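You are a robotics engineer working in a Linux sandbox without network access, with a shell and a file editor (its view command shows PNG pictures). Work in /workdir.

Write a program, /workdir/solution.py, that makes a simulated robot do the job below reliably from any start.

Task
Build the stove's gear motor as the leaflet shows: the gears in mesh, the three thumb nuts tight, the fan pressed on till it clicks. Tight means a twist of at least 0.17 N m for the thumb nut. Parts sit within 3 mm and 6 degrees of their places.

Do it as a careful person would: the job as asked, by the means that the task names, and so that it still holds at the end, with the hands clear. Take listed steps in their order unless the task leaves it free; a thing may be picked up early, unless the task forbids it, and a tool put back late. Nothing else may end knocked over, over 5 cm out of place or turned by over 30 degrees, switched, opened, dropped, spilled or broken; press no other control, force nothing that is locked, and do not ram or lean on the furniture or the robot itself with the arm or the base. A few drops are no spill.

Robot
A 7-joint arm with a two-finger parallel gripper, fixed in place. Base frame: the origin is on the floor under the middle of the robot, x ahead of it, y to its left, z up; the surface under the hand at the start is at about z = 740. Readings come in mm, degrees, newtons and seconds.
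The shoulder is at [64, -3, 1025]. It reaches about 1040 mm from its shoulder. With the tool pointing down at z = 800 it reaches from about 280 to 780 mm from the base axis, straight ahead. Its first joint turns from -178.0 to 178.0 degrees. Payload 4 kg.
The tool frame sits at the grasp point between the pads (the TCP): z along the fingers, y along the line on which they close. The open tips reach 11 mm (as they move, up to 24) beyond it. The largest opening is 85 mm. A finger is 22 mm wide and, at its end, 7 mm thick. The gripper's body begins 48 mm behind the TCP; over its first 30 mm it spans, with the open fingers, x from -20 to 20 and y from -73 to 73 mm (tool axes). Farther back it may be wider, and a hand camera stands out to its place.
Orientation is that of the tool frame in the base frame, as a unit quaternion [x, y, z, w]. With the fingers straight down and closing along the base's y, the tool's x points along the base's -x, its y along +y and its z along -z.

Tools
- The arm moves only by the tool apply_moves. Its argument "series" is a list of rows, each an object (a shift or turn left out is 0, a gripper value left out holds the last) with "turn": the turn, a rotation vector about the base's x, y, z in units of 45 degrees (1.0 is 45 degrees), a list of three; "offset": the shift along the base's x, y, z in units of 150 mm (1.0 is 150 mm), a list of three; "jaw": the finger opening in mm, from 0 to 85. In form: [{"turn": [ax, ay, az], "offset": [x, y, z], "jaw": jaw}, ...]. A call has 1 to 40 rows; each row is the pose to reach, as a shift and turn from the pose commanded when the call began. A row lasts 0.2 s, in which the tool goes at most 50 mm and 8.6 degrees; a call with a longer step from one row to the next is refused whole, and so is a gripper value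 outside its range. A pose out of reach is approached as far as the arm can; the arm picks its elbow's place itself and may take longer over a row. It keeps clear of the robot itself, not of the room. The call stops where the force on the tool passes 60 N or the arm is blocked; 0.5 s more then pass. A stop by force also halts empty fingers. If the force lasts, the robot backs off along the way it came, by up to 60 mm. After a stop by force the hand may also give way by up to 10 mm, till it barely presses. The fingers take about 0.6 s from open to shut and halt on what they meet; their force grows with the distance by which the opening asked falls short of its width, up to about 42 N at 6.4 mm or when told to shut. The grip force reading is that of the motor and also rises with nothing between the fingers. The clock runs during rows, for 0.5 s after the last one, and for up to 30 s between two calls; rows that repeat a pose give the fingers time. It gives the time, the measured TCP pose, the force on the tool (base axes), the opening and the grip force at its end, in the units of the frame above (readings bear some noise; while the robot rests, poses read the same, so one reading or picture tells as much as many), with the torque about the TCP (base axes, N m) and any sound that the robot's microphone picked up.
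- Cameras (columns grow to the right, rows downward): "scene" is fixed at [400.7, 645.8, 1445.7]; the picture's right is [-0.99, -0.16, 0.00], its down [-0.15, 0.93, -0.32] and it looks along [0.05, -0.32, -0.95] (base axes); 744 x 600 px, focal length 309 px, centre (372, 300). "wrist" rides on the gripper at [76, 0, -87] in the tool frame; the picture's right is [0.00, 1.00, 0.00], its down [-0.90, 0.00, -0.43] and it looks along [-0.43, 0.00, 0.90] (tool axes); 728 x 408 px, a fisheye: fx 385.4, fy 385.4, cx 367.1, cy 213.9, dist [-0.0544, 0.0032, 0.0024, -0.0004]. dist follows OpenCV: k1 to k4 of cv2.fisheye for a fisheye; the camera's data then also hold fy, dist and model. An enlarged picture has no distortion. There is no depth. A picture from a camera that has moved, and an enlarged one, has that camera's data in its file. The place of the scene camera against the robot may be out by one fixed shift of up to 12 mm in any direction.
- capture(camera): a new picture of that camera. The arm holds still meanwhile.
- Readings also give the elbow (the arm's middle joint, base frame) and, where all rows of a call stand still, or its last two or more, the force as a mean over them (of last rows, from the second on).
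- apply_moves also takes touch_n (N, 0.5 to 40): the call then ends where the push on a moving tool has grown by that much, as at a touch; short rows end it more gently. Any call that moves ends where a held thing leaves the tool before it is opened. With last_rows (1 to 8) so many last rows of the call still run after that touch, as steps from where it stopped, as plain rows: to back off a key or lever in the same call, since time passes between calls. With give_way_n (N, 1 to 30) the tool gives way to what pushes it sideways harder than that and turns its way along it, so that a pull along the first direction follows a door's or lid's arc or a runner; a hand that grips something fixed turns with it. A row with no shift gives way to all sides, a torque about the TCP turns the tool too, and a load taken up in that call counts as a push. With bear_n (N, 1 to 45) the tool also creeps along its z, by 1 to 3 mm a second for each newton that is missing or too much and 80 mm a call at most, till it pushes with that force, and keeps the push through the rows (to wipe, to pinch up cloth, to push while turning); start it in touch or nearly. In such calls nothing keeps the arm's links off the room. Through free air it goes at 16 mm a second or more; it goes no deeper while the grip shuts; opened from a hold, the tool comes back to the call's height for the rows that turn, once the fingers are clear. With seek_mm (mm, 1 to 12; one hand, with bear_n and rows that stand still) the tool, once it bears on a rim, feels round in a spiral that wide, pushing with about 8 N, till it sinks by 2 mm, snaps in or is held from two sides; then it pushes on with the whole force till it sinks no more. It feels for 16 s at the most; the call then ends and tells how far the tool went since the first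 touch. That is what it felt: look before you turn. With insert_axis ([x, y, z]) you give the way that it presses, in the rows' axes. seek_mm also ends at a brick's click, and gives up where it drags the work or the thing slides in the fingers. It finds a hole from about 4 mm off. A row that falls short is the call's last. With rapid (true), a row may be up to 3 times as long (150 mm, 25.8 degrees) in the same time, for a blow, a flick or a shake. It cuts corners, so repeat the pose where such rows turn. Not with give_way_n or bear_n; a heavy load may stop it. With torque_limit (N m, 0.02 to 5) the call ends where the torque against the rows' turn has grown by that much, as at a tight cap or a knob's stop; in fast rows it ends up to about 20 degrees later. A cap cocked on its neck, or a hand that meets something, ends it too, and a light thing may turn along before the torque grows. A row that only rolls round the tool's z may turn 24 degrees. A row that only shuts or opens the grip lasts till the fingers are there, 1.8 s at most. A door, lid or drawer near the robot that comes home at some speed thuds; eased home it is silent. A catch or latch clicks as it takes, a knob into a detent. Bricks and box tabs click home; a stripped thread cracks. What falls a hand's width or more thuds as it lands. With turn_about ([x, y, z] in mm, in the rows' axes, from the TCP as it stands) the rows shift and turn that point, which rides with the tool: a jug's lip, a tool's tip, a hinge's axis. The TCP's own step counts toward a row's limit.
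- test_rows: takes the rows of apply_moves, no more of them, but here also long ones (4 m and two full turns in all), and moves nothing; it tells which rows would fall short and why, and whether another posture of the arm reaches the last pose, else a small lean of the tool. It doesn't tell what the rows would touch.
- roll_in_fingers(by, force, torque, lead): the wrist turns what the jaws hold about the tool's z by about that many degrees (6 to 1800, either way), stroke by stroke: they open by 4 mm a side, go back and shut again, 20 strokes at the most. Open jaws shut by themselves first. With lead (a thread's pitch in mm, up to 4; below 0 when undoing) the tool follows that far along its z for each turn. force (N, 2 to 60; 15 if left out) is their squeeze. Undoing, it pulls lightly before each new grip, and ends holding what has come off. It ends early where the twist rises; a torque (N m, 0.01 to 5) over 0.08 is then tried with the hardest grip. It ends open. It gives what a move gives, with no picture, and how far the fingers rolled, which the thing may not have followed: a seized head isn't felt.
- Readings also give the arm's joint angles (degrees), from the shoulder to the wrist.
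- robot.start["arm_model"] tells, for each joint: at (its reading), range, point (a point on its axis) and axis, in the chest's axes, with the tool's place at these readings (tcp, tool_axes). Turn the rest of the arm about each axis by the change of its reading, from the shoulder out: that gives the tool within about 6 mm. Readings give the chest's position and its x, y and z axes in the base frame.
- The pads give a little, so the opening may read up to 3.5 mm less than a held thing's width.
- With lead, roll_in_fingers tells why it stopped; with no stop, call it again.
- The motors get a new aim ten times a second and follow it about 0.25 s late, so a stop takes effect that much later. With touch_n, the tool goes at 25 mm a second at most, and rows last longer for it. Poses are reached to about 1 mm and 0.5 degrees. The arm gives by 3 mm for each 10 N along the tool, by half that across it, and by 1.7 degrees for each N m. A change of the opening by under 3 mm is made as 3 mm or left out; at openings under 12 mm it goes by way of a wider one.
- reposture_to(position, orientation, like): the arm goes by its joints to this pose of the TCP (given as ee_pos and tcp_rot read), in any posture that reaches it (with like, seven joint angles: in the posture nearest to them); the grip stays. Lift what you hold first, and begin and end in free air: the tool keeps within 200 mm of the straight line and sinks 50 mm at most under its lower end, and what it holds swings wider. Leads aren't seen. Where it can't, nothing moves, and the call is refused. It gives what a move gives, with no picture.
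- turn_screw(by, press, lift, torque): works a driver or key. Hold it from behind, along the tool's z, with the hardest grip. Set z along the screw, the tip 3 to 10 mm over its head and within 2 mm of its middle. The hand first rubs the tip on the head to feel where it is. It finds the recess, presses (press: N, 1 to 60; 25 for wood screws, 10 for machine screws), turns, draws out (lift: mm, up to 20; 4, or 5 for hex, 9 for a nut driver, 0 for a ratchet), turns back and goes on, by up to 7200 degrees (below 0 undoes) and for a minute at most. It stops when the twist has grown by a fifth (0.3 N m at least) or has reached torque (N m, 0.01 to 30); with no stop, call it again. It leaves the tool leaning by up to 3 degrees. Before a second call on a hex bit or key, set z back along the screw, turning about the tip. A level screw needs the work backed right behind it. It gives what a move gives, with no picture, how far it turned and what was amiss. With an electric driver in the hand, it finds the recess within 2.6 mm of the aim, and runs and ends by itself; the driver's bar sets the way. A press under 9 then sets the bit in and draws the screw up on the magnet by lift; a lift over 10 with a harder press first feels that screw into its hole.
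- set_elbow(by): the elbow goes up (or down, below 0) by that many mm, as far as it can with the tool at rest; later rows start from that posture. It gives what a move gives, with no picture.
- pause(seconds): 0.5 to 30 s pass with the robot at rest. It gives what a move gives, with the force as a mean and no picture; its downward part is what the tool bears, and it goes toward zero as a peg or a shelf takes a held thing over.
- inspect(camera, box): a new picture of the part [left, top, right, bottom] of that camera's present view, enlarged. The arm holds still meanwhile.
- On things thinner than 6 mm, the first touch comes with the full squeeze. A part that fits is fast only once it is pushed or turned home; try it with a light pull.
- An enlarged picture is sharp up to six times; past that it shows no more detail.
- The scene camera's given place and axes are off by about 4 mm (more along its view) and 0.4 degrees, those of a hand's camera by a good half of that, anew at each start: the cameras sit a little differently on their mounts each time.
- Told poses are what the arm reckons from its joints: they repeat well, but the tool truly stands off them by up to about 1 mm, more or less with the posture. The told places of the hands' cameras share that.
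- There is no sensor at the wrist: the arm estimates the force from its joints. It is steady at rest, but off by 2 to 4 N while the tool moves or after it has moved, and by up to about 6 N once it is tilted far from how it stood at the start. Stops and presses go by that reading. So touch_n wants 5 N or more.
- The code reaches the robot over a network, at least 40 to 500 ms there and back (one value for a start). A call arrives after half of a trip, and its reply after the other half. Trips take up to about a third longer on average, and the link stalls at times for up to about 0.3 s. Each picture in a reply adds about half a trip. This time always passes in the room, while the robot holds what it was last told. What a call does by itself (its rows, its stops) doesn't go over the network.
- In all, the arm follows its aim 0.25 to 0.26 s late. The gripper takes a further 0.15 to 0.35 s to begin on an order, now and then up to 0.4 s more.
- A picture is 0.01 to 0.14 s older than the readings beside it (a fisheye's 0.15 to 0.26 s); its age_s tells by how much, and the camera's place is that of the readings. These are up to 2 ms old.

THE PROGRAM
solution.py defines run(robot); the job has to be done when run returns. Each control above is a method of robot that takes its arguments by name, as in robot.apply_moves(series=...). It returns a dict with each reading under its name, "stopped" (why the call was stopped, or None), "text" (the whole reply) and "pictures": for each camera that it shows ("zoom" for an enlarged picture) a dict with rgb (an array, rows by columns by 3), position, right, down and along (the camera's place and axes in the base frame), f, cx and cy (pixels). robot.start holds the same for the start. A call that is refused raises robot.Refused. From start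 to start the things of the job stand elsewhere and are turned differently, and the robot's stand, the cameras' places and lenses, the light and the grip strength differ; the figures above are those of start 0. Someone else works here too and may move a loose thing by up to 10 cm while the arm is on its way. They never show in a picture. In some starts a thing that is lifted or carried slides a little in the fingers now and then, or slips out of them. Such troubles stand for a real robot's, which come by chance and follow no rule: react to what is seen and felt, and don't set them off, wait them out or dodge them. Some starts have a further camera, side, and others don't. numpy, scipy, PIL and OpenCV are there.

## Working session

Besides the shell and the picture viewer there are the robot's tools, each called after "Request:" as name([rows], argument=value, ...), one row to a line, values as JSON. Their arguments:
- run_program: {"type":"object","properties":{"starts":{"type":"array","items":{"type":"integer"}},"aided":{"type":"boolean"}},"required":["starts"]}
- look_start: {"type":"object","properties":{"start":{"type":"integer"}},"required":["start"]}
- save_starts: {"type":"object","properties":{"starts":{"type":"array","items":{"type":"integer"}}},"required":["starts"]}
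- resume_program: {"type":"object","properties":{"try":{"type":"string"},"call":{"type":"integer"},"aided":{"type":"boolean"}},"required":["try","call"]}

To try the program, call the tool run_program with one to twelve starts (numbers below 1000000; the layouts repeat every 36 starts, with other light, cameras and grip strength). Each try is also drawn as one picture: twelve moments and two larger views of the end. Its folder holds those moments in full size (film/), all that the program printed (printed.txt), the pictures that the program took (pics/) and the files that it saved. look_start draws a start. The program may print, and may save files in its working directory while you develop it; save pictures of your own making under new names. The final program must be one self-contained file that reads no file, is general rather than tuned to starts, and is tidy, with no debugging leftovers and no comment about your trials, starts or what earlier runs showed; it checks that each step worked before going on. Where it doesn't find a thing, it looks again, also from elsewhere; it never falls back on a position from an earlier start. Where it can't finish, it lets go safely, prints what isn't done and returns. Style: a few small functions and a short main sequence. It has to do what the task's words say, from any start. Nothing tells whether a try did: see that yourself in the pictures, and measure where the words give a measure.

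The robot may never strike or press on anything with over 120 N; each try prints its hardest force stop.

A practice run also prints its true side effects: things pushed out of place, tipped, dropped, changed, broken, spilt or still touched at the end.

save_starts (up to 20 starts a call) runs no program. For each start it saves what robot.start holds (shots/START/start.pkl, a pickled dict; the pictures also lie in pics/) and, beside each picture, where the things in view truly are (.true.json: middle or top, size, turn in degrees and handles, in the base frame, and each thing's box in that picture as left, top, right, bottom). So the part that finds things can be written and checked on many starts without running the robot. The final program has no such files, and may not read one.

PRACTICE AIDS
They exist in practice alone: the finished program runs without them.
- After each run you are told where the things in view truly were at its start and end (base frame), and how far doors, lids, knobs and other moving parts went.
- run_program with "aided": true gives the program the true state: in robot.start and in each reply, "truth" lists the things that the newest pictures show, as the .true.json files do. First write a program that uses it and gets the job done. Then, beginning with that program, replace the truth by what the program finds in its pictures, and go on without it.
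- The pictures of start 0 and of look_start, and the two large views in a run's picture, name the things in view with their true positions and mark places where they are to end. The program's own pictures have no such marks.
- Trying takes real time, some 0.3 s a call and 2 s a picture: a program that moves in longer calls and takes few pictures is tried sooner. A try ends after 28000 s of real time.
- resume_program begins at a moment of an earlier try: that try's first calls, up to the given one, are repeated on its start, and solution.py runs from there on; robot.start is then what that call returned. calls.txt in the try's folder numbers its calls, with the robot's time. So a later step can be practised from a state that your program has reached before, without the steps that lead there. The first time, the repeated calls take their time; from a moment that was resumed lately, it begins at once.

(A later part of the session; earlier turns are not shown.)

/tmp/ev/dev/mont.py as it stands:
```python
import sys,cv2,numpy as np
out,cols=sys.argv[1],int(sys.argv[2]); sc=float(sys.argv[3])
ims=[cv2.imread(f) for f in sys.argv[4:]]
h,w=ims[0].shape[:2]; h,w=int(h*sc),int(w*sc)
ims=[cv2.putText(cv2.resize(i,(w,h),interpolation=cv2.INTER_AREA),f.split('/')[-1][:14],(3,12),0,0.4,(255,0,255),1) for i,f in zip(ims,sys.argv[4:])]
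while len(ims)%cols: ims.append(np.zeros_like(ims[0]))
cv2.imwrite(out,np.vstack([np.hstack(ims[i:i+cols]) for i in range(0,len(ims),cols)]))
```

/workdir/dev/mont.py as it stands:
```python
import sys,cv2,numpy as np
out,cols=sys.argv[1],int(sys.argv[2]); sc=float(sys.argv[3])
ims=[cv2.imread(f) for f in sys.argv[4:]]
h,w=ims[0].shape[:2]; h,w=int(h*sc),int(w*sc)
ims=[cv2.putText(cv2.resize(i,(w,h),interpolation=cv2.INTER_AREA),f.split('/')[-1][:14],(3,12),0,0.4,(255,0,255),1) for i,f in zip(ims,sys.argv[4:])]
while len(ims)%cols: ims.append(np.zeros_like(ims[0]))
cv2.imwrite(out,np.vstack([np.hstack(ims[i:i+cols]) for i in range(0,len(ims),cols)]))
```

```bash
cd /workdir; ls; wc -l solution.py; cmp solution.py dev/final_v2.py && echo same; grep -c '#dev' solution.py; ls runs | tail -20
```

```text
dev
pics
runs
shots
solution.py
src
start0
view
1594 solution.py
same
0
031_start70
031_start79
031_start82
032_start112
032_start118
032_start131
032_start136
032_start137
032_start138
032_start141
032_start143
033_start11
034_start145
034_start146
034_start154
034_start159
034_start161
034_start167
034_start173
034_start174
```

Request:
run_program(starts=[220,215,226,208,201,203], aided=false)

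```text
start 220: the program ran to its end; ended at 1681 s after 537 calls; force stops 0; side effects: none; picture: runs/035_start220/film.png
truly, at the start (base frame, mm): flanged bush middle [565.0, 29.0, 747.0], turned 121.0 degrees; output gear middle [565.0, -304.0, 792.0], turned 106.0 degrees; brass gear middle [767.0, -108.0, 758.0], turned 105.0 degrees; nylon gear middle [699.0, -265.0, 753.0], turned -39.0 degrees; spacer sleeve middle [395.0, -118.0, 765.0], turned -40.0 degrees; spacer sleeve middle [492.0, -51.0, 765.0], turned 91.0 degrees; spacer sleeve middle [348.0, -280.0, 765.0], turned 14.0 degrees; motor rotor middle [373.0, -168.0, 780.0], turned -58.0 degrees; top plate middle [222.0, -674.0, 775.0], turned -144.0 degrees; motor coil middle [449.0, -489.0, 761.0], turned -37.0 degrees; bearing bridge middle [252.0, -294.0, 759.0], turned -107.0 degrees; thumb nut middle [154.0, -439.0, 747.0], turned -166.0 degrees; thumb nut middle [62.0, -726.0, 759.0], turned 156.0 degrees; thumb nut middle [59.0, -447.0, 747.0], turned -15.0 degrees; cooling fan middle [-17.0, -598.0, 762.0], turned 93.0 degrees; peg board middle [584.0, -154.0, 761.0], turned -135.0 degrees
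truly, at the end (base frame, mm): output gear middle [427.0, -365.0, 807.0], turned 85.0 degrees; brass gear middle [402.0, -390.0, 796.0], turned 10.0 degrees; nylon gear middle [376.0, -416.0, 801.0], turned -60.0 degrees; motor rotor middle [353.0, -441.0, 835.0], turned -62.0 degrees; top plate middle [401.0, -392.0, 826.0], turned -135.0 degrees; motor coil middle [342.0, -451.0, 839.0], turned -135.0 degrees; bearing bridge middle [352.0, -440.0, 842.0], turned -135.0 degrees; thumb nut middle [321.0, -408.0, 865.0], turned -150.0 degrees; thumb nut middle [458.0, -334.0, 830.0], turned -153.0 degrees; thumb nut middle [384.0, -471.0, 865.0], turned 31.0 degrees; cooling fan middle [353.0, -441.0, 876.0], turned 135.0 degrees; gear motor leaflet middle [591.0, -649.0, 873.0], turned -139.0 degrees; parts board middle [154.0, -634.0, 752.0], turned -144.0 degrees; peg board middle [584.0, -154.0, 761.0], turned -135.0 degrees
The gear motor is built.

start 215: the program ran to its end; ended at 1790 s after 606 calls; force stops 0; side effects: none; picture: runs/035_start215/film.png
truly, at the start (base frame, mm): flanged bush middle [313.0, 651.0, 747.0], turned 0.0 degrees; output gear middle [497.0, 468.0, 781.0], turned -32.0 degrees; brass gear middle [248.0, 522.0, 770.0], turned 82.0 degrees; nylon gear middle [175.0, 348.0, 753.0], turned -159.0 degrees; spacer sleeve middle [145.0, 596.0, 777.0], turned 83.0 degrees; spacer sleeve middle [122.0, 504.0, 777.0], turned 56.0 degrees; spacer sleeve middle [363.0, 304.0, 765.0], turned 45.0 degrees; motor rotor middle [356.0, 167.0, 780.0], turned -139.0 degrees; top plate middle [735.0, 98.0, 775.0], turned -43.0 degrees; motor coil middle [634.0, 280.0, 762.0], turned -30.0 degrees; bearing bridge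 middle [516.0, 67.0, 766.0], turned 100.0 degrees; thumb nut middle [825.0, 162.0, 747.0], turned -10.0 degrees; thumb nut middle [834.0, -7.0, 759.0], turned -15.0 degrees; thumb nut middle [631.0, -158.0, 747.0], turned 86.0 degrees; cooling fan middle [773.0, -103.0, 762.0], turned 24.0 degrees
truly, at the end (base frame, mm): output gear middle [471.0, 322.0, 806.0], turned -29.0 degrees; brass gear middle [496.0, 295.0, 796.0], turned -12.0 degrees; nylon gear middle [522.0, 270.0, 801.0], turned 163.0 degrees; spacer sleeve middle [514.0, 215.0, 789.0], turned 39.0 degrees; spacer sleeve middle [440.0, 352.0, 789.0], turned -1.0 degrees; motor rotor middle [546.0, 246.0, 835.0], turned -101.0 degrees; top plate middle [497.0, 295.0, 826.0], turned -45.0 degrees; motor coil middle [556.0, 235.0, 839.0], turned -45.0 degrees; bearing bridge middle [546.0, 247.0, 842.0], turned 135.0 degrees; thumb nut middle [515.0, 215.0, 865.0], turned -16.0 degrees; thumb nut middle [577.0, 278.0, 865.0], turned 14.0 degrees; thumb nut middle [440.0, 352.0, 830.0], turned 152.0 degrees; cooling fan middle [546.0, 246.0, 876.0], turned 60.0 degrees; parts board middle [709.0, 24.0, 752.0], turned -43.0 degrees; gear motor leaflet middle [628.0, 583.0, 873.0], turned -51.0 degrees
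The gear motor is built.

start 226: the program ran to its end; ended at 2211 s after 653 calls; force stops 0; side effects: none; picture: runs/035_start226/film.png
truly, at the start (base frame, mm): flanged bush middle [146.0, 494.0, 747.0], turned 102.0 degrees; output gear middle [387.0, 280.0, 781.0], turned -65.0 degrees; brass gear middle [471.0, 495.0, 770.0], turned 62.0 degrees; nylon gear middle [483.0, 209.0, 753.0], turned -4.0 degrees; spacer sleeve middle [178.0, 438.0, 765.0], turned 63.0 degrees; spacer sleeve middle [409.0, 176.0, 765.0], turned 126.0 degrees; spacer sleeve middle [326.0, 493.0, 777.0], turned 45.0 degrees; motor rotor middle [233.0, 337.0, 780.0], turned 118.0 degrees; top plate middle [857.0, 161.0, 775.0], turned -54.0 degrees; motor coil middle [617.0, 116.0, 758.0], turned -104.0 degrees; bearing bridge middle [834.0, -122.0, 750.0], turned -90.0 degrees; thumb nut middle [640.0, -63.0, 747.0], turned 161.0 degrees; thumb nut middle [826.0, 48.0, 759.0], turned -178.0 degrees; thumb nut middle [708.0, 131.0, 759.0], turned -131.0 degrees; cooling fan middle [921.0, -24.0, 757.0], turned -174.0 degrees
truly, at the end (base frame, mm): output gear middle [542.0, 321.0, 807.0], turned -74.0 degrees; brass gear middle [567.0, 296.0, 796.0], turned 10.0 degrees; nylon gear middle [593.0, 270.0, 801.0], turned 6.0 degrees; spacer sleeve middle [585.0, 215.0, 789.0], turned 3.0 degrees; spacer sleeve middle [511.0, 352.0, 789.0], turned 96.0 degrees; motor rotor middle [617.0, 246.0, 835.0], turned 103.0 degrees; top plate middle [568.0, 295.0, 826.0], turned -45.0 degrees; motor coil middle [627.0, 236.0, 839.0], turned -45.0 degrees; bearing bridge middle [617.0, 247.0, 842.0], turned 135.0 degrees; thumb nut middle [511.0, 352.0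, 830.0], turned -146.0 degrees; thumb nut middle [648.0, 277.0, 865.0], turned -162.0 degrees; thumb nut middle [585.0, 215.0, 865.0], turned -126.0 degrees; cooling fan middle [617.0, 246.0, 876.0], turned 134.0 degrees; parts board middle [817.0, 94.0, 752.0], turned -54.0 degrees; gear motor leaflet middle [675.0, 556.0, 873.0], turned -44.0 degrees; peg board middle [362.0, 473.0, 761.0], turned -39.0 degrees
a part slipped from the fingers; looking again
the fan is not where it was; looking again
The gear motor is built.

start 208: the program ran to its end; ended at 1207 s after 498 calls; force stops 0; side effects: none; picture: runs/035_start208/film.png
truly, at the start (base frame, mm): flanged bush middle [544.0, 482.0, 759.0], turned 141.0 degrees; output gear middle [415.0, 575.0, 781.0], turned -94.0 degrees; brass gear middle [680.0, 551.0, 758.0], turned -121.0 degrees; nylon gear middle [352.0, 315.0, 753.0], turned 68.0 degrees; spacer sleeve middle [385.0, 475.0, 765.0], turned 90.0 degrees; spacer sleeve middle [513.0, 553.0, 777.0], turned -130.0 degrees; spacer sleeve middle [420.0, 656.0, 765.0], turned -55.0 degrees; motor rotor middle [701.0, 221.0, 780.0], turned -65.0 degrees; top plate middle [620.0, -41.0, 775.0], turned -85.0 degrees; motor coil middle [649.0, 140.0, 764.0], turned 25.0 degrees; bearing bridge middle [378.0, -64.0, 750.0], turned 2.0 degrees; thumb nut middle [371.0, 65.0, 747.0], turned 37.0 degrees; thumb nut middle [498.0, -98.0, 759.0], turned 127.0 degrees; thumb nut middle [401.0, -269.0, 747.0], turned 163.0 degrees; cooling fan middle [441.0, -163.0, 762.0], turned 110.0 degrees; peg board middle [525.0, 482.0, 761.0], turned -92.0 degrees
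truly, at the end (base frame, mm): output gear middle [561.0, 244.0, 807.0], turned -115.0 degrees; brass gear middle [560.0, 208.0, 796.0], turned -110.0 degrees; nylon gear middle [560.0, 172.0, 801.0], turned 33.0 degrees; spacer sleeve middle [560.0, 288.0, 789.0], turned 76.0 degrees; spacer sleeve middle [604.0, 138.0, 789.0], turned -159.0 degrees; spacer sleeve middle [522.0, 345.0, 748.0], turned 88.0 degrees; motor rotor middle [701.0, 221.0, 780.0], turned -65.0 degrees; top plate middle [620.0, -41.0, 775.0], turned -85.0 degrees; motor coil middle [554.0, -36.0, 766.0], turned 0.0 degrees; bearing bridge middle [378.0, -64.0, 750.0], turned 2.0 degrees; thumb nut middle [371.0, 65.0, 747.0], turned 37.0 degrees; thumb nut middle [498.0, -98.0, 759.0], turned 127.0 degrees; thumb nut middle [401.0, -269.0, 747.0], turned 163.0 degrees; cooling fan middle [441.0, -163.0, 762.0], turned 110.0 degrees; peg board middle [525.0, 482.0, 761.0], turned -92.0 degrees
a part slipped from the fingers; looking again
there is no way to take the sleeve; looking again
there is no way to take the sleeve; looking again
there is no way to take the sleeve; looking again
there is no way to take the sleeve; looking again
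there is no way to take the sleeve; looking again
there is no way to take the sleeve; looking again
there is no way to take the sleeve; looking again
there is no way to take the sleeve; looking again
there is no way to take the sleeve; looking again
there is no way to take the sleeve; looking again
there is no way to take the sleeve; looking again
there is no way to take the sleeve; looking again
there is no way to take the sleeve; looking again
there is no way to take the sleeve; looking again
Stopped: the sleeve could not be put in. Not done: sleeve, top plate, rotor, coil, bridge, nut, nut, nut, fan.

start 201: the program ran to its end; ended at 1803 s after 551 calls; force stops 0; side effects: none; picture: runs/035_start201/film.png
truly, at the start (base frame, mm): flanged bush middle [341.0, 182.0, 747.0], turned 104.0 degrees; output gear middle [607.0, 25.0, 778.0], turned 82.0 degrees; brass gear middle [468.0, 371.0, 758.0], turned -100.0 degrees; nylon gear middle [647.0, -71.0, 753.0], turned 1.0 degrees; spacer sleeve middle [387.0, -4.0, 765.0], turned -16.0 degrees; spacer sleeve middle [575.0, 360.0, 765.0], turned -55.0 degrees; spacer sleeve middle [630.0, 125.0, 765.0], turned 61.0 degrees; motor rotor middle [291.0, 123.0, 780.0], turned 72.0 degrees; top plate middle [546.0, -373.0, 775.0], turned -90.0 degrees; motor coil middle [415.0, -430.0, 766.0], turned 140.0 degrees; bearing bridge middle [622.0, -171.0, 759.0], turned -38.0 degrees; thumb nut middle [345.0, -234.0, 747.0], turned 68.0 degrees; thumb nut middle [354.0, -324.0, 759.0], turned 176.0 degrees; thumb nut middle [500.0, -222.0, 750.0], turned -33.0 degrees; cooling fan middle [400.0, -593.0, 750.0], turned -140.0 degrees; parts board middle [474.0, -403.0, 752.0], turned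 -90.0 degrees
truly, at the end (base frame, mm): output gear middle [510.0, -56.0, 807.0], turned 79.0 degrees; brass gear middle [510.0, -92.0, 796.0], turned 156.0 degrees; nylon gear middle [510.0, -128.0, 801.0], turned 13.0 degrees; spacer sleeve middle [510.0, -12.0, 789.0], turned -61.0 degrees; spacer sleeve middle [466.0, -161.0, 789.0], turned -100.0 degrees; motor rotor middle [511.0, -162.0, 835.0], turned 27.0 degrees; top plate middle [510.0, -93.0, 826.0], turned -90.0 degrees; motor coil middle [511.0, -177.0, 839.0], turned -90.0 degrees; bearing bridge middle [510.0, -162.0, 842.0], turned -90.0 degrees; thumb nut middle [554.0, -162.0, 865.0], turned 132.0 degrees; thumb nut middle [510.0, -12.0, 830.0], turned -132.0 degrees; thumb nut middle [466.0, -162.0, 865.0], turned 45.0 degrees; cooling fan middle [511.0, -162.0, 876.0], turned -90.0 degrees; parts board middle [474.0, -403.0, 752.0], turned -90.0 degrees; gear motor leaflet middle [833.0, 20.0, 873.0], turned -84.0 degrees; peg board middle [488.0, 176.0, 761.0], turned -93.0 degrees
the nut is not where it was; looking again
The gear motor is built.

start 203: the program ran to its end; ended at 1651 s after 540 calls; force stops 0; side effects: none; picture: runs/035_start203/film.png
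truly, at the start (base frame, mm): flanged bush middle [502.0, 583.0, 747.0], turned -137.0 degrees; output gear middle [233.0, 500.0, 792.0], turned 161.0 degrees; brass gear middle [317.0, 395.0, 770.0], turned 22.0 degrees; nylon gear middle [462.0, 270.0, 753.0], turned 89.0 degrees; spacer sleeve middle [364.0, 311.0, 765.0], turned 134.0 degrees; spacer sleeve middle [370.0, 236.0, 765.0], turned -15.0 degrees; spacer sleeve middle [561.0, 553.0, 765.0], turned 45.0 degrees; motor rotor middle [559.0, 239.0, 780.0], turned 139.0 degrees; top plate middle [911.0, 177.0, 775.0], turned -55.0 degrees; motor coil middle [499.0, 164.0, 754.0], turned 68.0 degrees; bearing bridge middle [938.0, -32.0, 759.0], turned 133.0 degrees; thumb nut middle [741.0, -106.0, 747.0], turned 85.0 degrees; thumb nut middle [590.0, 129.0, 747.0], turned 166.0 degrees; thumb nut middle [644.0, 189.0, 747.0], turned 86.0 degrees; cooling fan middle [682.0, 74.0, 750.0], turned 164.0 degrees; peg board middle [320.0, 514.0, 761.0], turned -34.0 degrees
truly, at the end (base frame, mm): output gear middle [577.0, 357.0, 807.0], turned 115.0 degrees; brass gear middle [603.0, 331.0, 796.0], turned -47.0 degrees; nylon gear middle [628.0, 306.0, 801.0], turned 86.0 degrees; spacer sleeve middle [683.0, 313.0, 789.0], turned 120.0 degrees; spacer sleeve middle [620.0, 251.0, 789.0], turned -15.0 degrees; spacer sleeve middle [546.0, 388.0, 789.0], turned 0.0 degrees; motor rotor middle [652.0, 282.0, 835.0], turned 155.0 degrees; top plate middle [603.0, 330.0, 826.0], turned -45.0 degrees; motor coil middle [663.0, 271.0, 839.0], turned -45.0 degrees; bearing bridge middle [652.0, 282.0, 842.0], turned 135.0 degrees; thumb nut middle [546.0, 388.0, 830.0], turned 134.0 degrees; thumb nut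 middle [683.0, 313.0, 865.0], turned -164.0 degrees; thumb nut middle [621.0, 251.0, 865.0], turned -170.0 degrees; cooling fan middle [652.0, 282.0, 876.0], turned -180.0 degrees; parts board middle [870.0, 111.0, 752.0], turned -55.0 degrees; gear motor leaflet middle [848.0, 569.0, 873.0], turned -44.0 degrees
the nut is not where it was; looking again
The gear motor is built.
```

```bash
cd /workdir; ls runs/035_start208 runs/035_start208/film; ls runs/035_start208/pics | tail -12; tail -80 runs/035_start208/calls.txt | cut -c1-200
```

```text
runs/035_start208:
calls.txt
film
film.png
pics
printed.txt
solution.py

runs/035_start208/film:
00_0s.png
01_54s.png
02_77s.png
03_113s.png
04_191s.png
05_297s.png
06_388s.png
07_537s.png
08_740s.png
09_970s.png
10_1083s.png
11_1207s.png
527_zoom.json
527_zoom.png
531_zoom.json
531_zoom.png
535_zoom.json
535_zoom.png
541_zoom.json
541_zoom.png
545_zoom.json
545_zoom.png
549_zoom.json
549_zoom.png
419 999.6 s inspect
420 1000.6 s apply_moves
421 1003.8 s apply_moves
422 1005.3 s apply_moves
423 1005.5 s inspect
424 1006.7 s apply_moves
425 1012.8 s apply_moves
426 1014.3 s apply_moves
427 1014.6 s inspect
428 1028.8 s apply_moves
429 1031.5 s apply_moves
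430 1032.5 s apply_moves
431 1038.0 s apply_moves
432 1039.5 s apply_moves
433 1039.8 s inspect
434 1040.9 s apply_moves
435 1043.8 s apply_moves
436 1045.3 s apply_moves
437 1045.5 s inspect
438 1046.7 s apply_moves
439 1050.6 s apply_moves
440 1052.1 s apply_moves
441 1052.3 s inspect
442 1066.9 s apply_moves
443 1069.6 s apply_moves
444 1070.6 s apply_moves
445 1073.9 s apply_moves
446 1075.5 s apply_moves
447 1075.7 s inspect
448 1076.8 s apply_moves
449 1081.3 s apply_moves
450 1082.8 s apply_moves
451 1083.1 s inspect
452 1084.2 s apply_moves
453 1089.9 s apply_moves
454 1091.5 s apply_moves
455 1091.7 s inspect
456 1105.8 s apply_moves
457 1108.5 s apply_moves
458 1109.5 s apply_moves
459 1113.0 s apply_moves
460 1114.5 s apply_moves
461 1114.8 s inspect
462 1115.8 s apply_moves
463 1120.0 s apply_moves
464 1121.5 s apply_moves
465 1121.8 s inspect
466 1122.9 s apply_moves
467 1126.0 s apply_moves
468 1127.5 s apply_moves
469 1127.8 s inspect
470 1143.2 s apply_moves
471 1145.9 s apply_moves
472 1146.9 s apply_moves
473 1150.2 s apply_moves
474 1151.8 s apply_moves
475 1152.0 s inspect
476 1153.1 s apply_moves
477 1156.8 s apply_moves
478 1158.3 s apply_moves
479 1158.6 s inspect
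480 1159.7 s apply_moves
481 1162.6 s apply_moves
482 1164.1 s apply_moves
483 1164.3 s inspect
484 1177.7 s apply_moves
485 1180.5 s apply_moves
486 1181.5 s apply_moves
487 1186.8 s apply_moves
488 1188.3 s apply_moves
489 1188.6 s inspect
490 1189.7 s apply_moves
491 1194.4 s apply_moves
492 1195.9 s apply_moves
493 1196.1 s inspect
494 1197.2 s apply_moves
495 1200.4 s apply_moves
496 1201.9 s apply_moves
497 1202.1 s inspect
498 1207.2 s apply_moves
```

View /workdir/runs/035_start208/film.png

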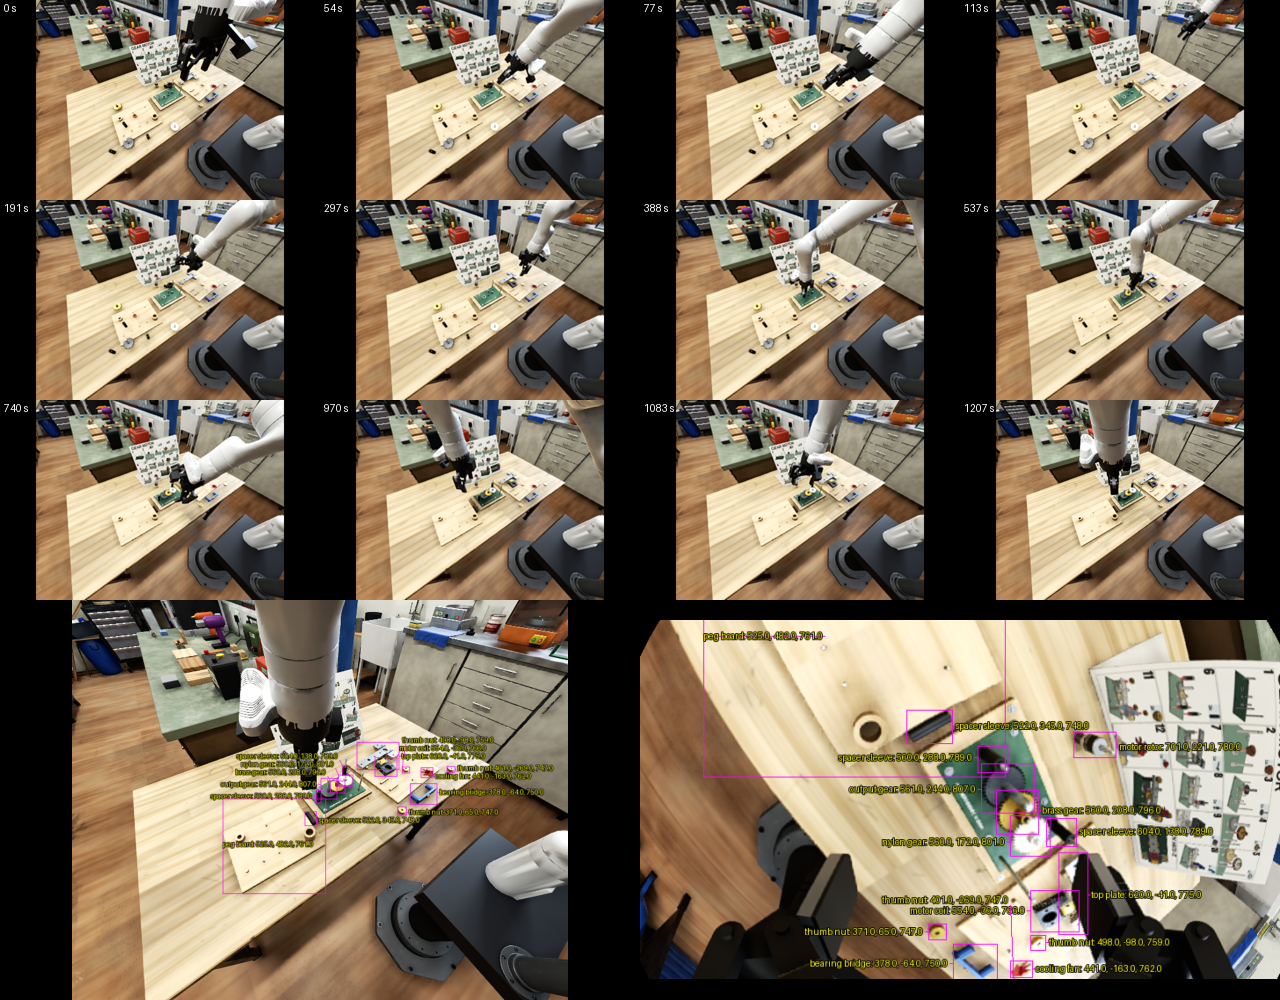

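```bash
cd /workdir; python3 dev/mont.py view/m208.png 3 0.6 runs/035_start208/pics/541_zoom.png runs/035_start208/pics/545_zoom.png runs/035_start208/pics/549_zoom.png; wc -l src/*; cat src/60*
```

```text
   96 src/10_math.py
   89 src/20_shape.py
  158 src/30_models.py
  215 src/40_view.py
  194 src/50_spot.py
  170 src/60_arm.py
  161 src/70_plan.py
  551 src/80_job.py
 1634 total

# ---------------------------------------------------------------- the arm

SHOULDER, UPPER_ARM, FOREARM, HAND = np.array([60.0, 0, 1025]), 420.8, 314.4, 309.5
REACH = 730
TOOL_DOWN = turn(X * 180)
CAMERA = shift(75.7, 0, -87) @ turn(Y * -25.5) @ turn(Z * 90)


def finger_tip(jaw):
    return np.sqrt(57 ** 2 - (jaw / 2 - 5.2) ** 2) - 32.4


def fingers(jaw):
    """Blocks round the two fingers and their slanting links at that opening, in the tool frame."""
    y, tip = jaw / 2, finger_tip(jaw)
    wide, back = np.linspace((y + 34, tip - 57), (63.5 + jaw / 6, -62 - 0.29 * jaw), 4).T
    links = [(-14, 14, y, wide[i + 1], back[i + 1] if i < 2 else -99, back[i]) for i in range(3)]
    one = np.array([(-11, 11, y, y + 8, tip - 7, tip), (-11, 11, y, y + 13, tip - 40, tip - 7),
                    (-17, 17, y, y + 33, tip - 57, tip - 40), (-20, 20, y, y + 15, -88, tip - 57), *links])
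    return np.vstack([one, one[:, [0, 1, 3, 2, 4, 5]] * (1, 1, -1, -1, 1, 1)])


@functools.lru_cache
def gripper(*jaws):
    """The hand, with its fingers at each of these openings, in the tool frame."""
    body = [(-20, 20, -43, 43, -106, -49), (-56, -32, -19, 19, -125, -87), (36, 64, -22, 22, -131, -105),
            (64, 100, -22, 22, -119, -86), (30, 80, -44, 44, -171, -141)]
    return Shape(blocks=np.vstack([*map(fingers, jaws), body]), rods=[(0, 0, 40, -150, -106), (0, 0, 46, -350, -150)], pitch=6)


def posture(pose):
    """The joint angles, elbow up, that reach a pose with ease, or None."""
    z = pose[:3, 2]
    wrist = pose[:3, 3] - HAND * z - SHOULDER
    span = np.linalg.norm(wrist)
    if not 275 < span < REACH + 0.1 or np.hypot(*wrist[:2]) < 170:
        return None
    azimuth = bearing(wrist)
    bend = np.arccos((span ** 2 - UPPER_ARM ** 2 - FOREARM ** 2) / (2 * UPPER_ARM * FOREARM))
    lean = angle(wrist, Z) - np.degrees(np.arctan2(FOREARM * np.sin(bend), UPPER_ARM + FOREARM * np.cos(bend)))
    forearm = heading(azimuth, 90 - lean - np.degrees(bend))
    hinge = unit(np.cross(forearm, z))
    joints = np.array([azimuth, lean, 0, np.degrees(bend), angle_about(heading(azimuth + 90), hinge, -forearm),
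                       angle(forearm, z), angle_about(hinge, -pose[:3, 1], -z)])
    return joints if 14 < joints[5] < 112 and abs(joints[4]) < 100 and abs(joints[6]) < 160 else None


def to_swept(pose, roll):
    """A pose as the wrist's bearing, radius and height, the tool's lean and its twist (the one nearest to roll)."""
    wrist = pose[:3, 3] - HAND * pose[:3, 2] - SHOULDER
    local = turn(-Z * bearing(wrist)) @ pose
    lean = swing(-Z, local[:3, 2])
    twist = bearing((inverse(lean) @ local)[:3, 0])
    return np.array([bearing(wrist), np.hypot(*wrist[:2]), wrist[2], *turn_between(np.eye(4), lean)[:2],
                     roll + (twist - roll + 180) % 360 - 180])


def from_swept(s):
    radius = min(s[1], np.sqrt(REACH ** 2 - s[2] ** 2))
    pose = turn(Z * s[0]) @ turn((s[3], s[4], 0)) @ turn(Z * s[5]) @ TOOL_DOWN
    return moved(pose, SHOULDER + heading(s[0]) * radius + Z * s[2] + HAND * pose[:3, 2])


def between(a, b, share):
    pose = turn(turn_between(a, b) * share) @ a
    pose[:3, 3] = a[:3, 3] + share * (b[:3, 3] - a[:3, 3])
    return pose


def paced(path, mm, degrees):
    """Poses along the path, at most so far apart, that ease in and out."""
    cost = [max(np.linalg.norm(b[:3, 3] - a[:3, 3]) / mm, np.linalg.norm(turn_between(a, b)) / degrees) + 1e-6
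            for a, b in zip(path, path[1:])]
    marks = np.r_[0, np.cumsum(cost)]
    steps = np.r_[0.3, 0.7, np.ones(int(max(0, np.ceil(marks[-1] - 2)))), 0.7, 0.3] if marks[-1] > 0.5 else np.ones(1)
    places = np.interp(np.cumsum(steps) / steps.sum() * marks[-1], marks, np.arange(len(path)))
    return [between(path[i], path[i + 1], p - i) for p in places for i in [min(int(p), len(path) - 2)]]


class Arm:
    """The robot's controls in terms of poses, with the latest readings."""

    def __init__(self, robot):
        self.robot, self.reply, self.heard = robot, robot.start, []
        self.lens, self.mount = robot.start["pictures"]["wrist"], np.eye(4)

    @property
    def pose(self):
        return frame(Rotation.from_quat(self.reply["tcp_rot"]).as_matrix(), self.reply["ee_pos"])

    @property
    def jaw(self):
        return self.reply["grip_width"]

    @property
    def holds(self):
        return self.jaw > 3 and self.reply["grasp_force"] > 15

    def call(self, control, **arguments):
        try:
            self.reply = getattr(self.robot, control)(**arguments)
        except self.robot.Refused as refusal:
            raise Trouble(f"{control} was refused: {refusal}") from None
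        self.heard += [sound for sound in ("snap", "click") if sound in self.reply["text"]]
        return self.reply

    def rows(self, poses, jaw=None, **options):
        """Goes through the poses, one to a row. Tells why it stopped early, if it did."""
        for first in range(0, len(poses), 40):
            now = self.pose
            series = [{"offset": ((pose[:3, 3] - now[:3, 3]) / 150).tolist(), "turn": (turn_between(now, pose) / 45).tolist(),
                       **({} if jaw is None else {"jaw": float(np.clip(jaw, 0, 85))})} for pose in poses[first:first + 40]]
            if self.call("apply_moves", series=series, **options)["stopped"]:
                if "left the tool" in self.reply["stopped"]:
                    raise Trouble("a part slipped from the fingers")
                return self.reply["stopped"]
        return None

    def go(self, *path, mm=40, degrees=7.5, rest=3, **options):
        return self.rows(paced([self.pose, *path], mm, degrees) + [path[-1]] * rest, **options)

    def grip(self, jaw):
        self.rows([self.pose] * 4, jaw=jaw)

    def trim(self, goal, within=0.35):
        """Takes up the play in the joints."""
        for _ in range(4):
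            if np.linalg.norm(goal[:3, 3] - self.pose[:3, 3]) < within:
                break
            self.rows([goal] * 3)

    def travel(self, goal, lift_needed, jaw=None, mm=40):
        """Up, round the shoulder and down to the goal; lift_needed(pose) tells how much too low a pose is."""
        joints = posture(goal)
        if joints is None:
            raise Trouble("a pose is out of reach")
        start, end = to_swept(self.pose, self.reply["joint angles"][6]), to_swept(goal, joints[6])
        swept = np.linspace(start, end, 3 + int((abs(end - start) / (2, 20, 20, 6, 6, 12)).max()))
        for _ in range(2):
            lifts = [lift_needed(from_swept(s)) for s in swept]
            swept[:, 2] += ndimage.uniform_filter1d(ndimage.maximum_filter1d(lifts, 7), 3, output=float)
        up, down = ([from_swept(s) for s in np.linspace(*ends, 5)] for ends in ((start, swept[0]), (swept[-1], end)))
        over = [from_swept(s) for s in swept]
        stopped = (self.rows(paced(up, mm / 2, 7.5)) or self.rows(paced(over, mm, 7.5) + over[-1:] * 2, jaw)
                   or self.rows(paced(down, mm / 2, 7.5) + [goal] * 3, touch_n=16))
        if stopped or np.linalg.norm(self.pose[:3, 3] - goal[:3, 3]) > 8:
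            log('   short by', self.pose[:3, 3] - goal[:3, 3], turn_between(self.pose, goal), 'joints', self.reply['joint angles'], 'planned', joints, 'F', self.reply['wrist_force'], tail(self))  #dev
            raise Trouble(f"the arm did not get there ({stopped})")

    def picture(self, point, half):
        """An enlarged hand-camera picture of what lies within half (mm) of the point."""
        lens, local = self.lens, carry(inverse(self.pose @ CAMERA), point)
        slant = np.radians(angle(local, Z))
        centre = (lens["cx"], lens["cy"]) + lens["f"] * slant * (1 + lens["dist"][0] * slant ** 2) * unit(local[:2])
        size = np.array(lens["rgb"].shape[1::-1])
        radius = min(lens["f"] * np.arctan(half / np.linalg.norm(local)), size[1] / 2)
        centre = centre.clip(radius, size - radius)
        box = [int(v) for v in (*(centre - radius), *(centre + radius))]
        zoom = self.robot.inspect(camera="wrist", box=box)["pictures"]["zoom"]
        in_the_way = [(Shape(blocks=fingers(self.jaw), pitch=50), self.pose)]
        view = View({**zoom, "position": (self.pose @ CAMERA)[:3, 3]}, self.mount, in_the_way); view.tool = self.pose; return view  #dev
        return View({**zoom, "position": (self.pose @ CAMERA)[:3, 3]}, self.mount, in_the_way)


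def viewpoints(point, direction, distance):
    """Reachable tool poses from which the hand camera, that far away in that direction, has the point in clear view."""
    camera = moved(swing(Z, -direction), point + direction * distance)
    poses = (camera @ turn(Z * roll) @ turn(X * -9) @ inverse(CAMERA) for roll in range(0, 360, 10))
    return [pose for pose in poses if posture(pose) is not None]
```

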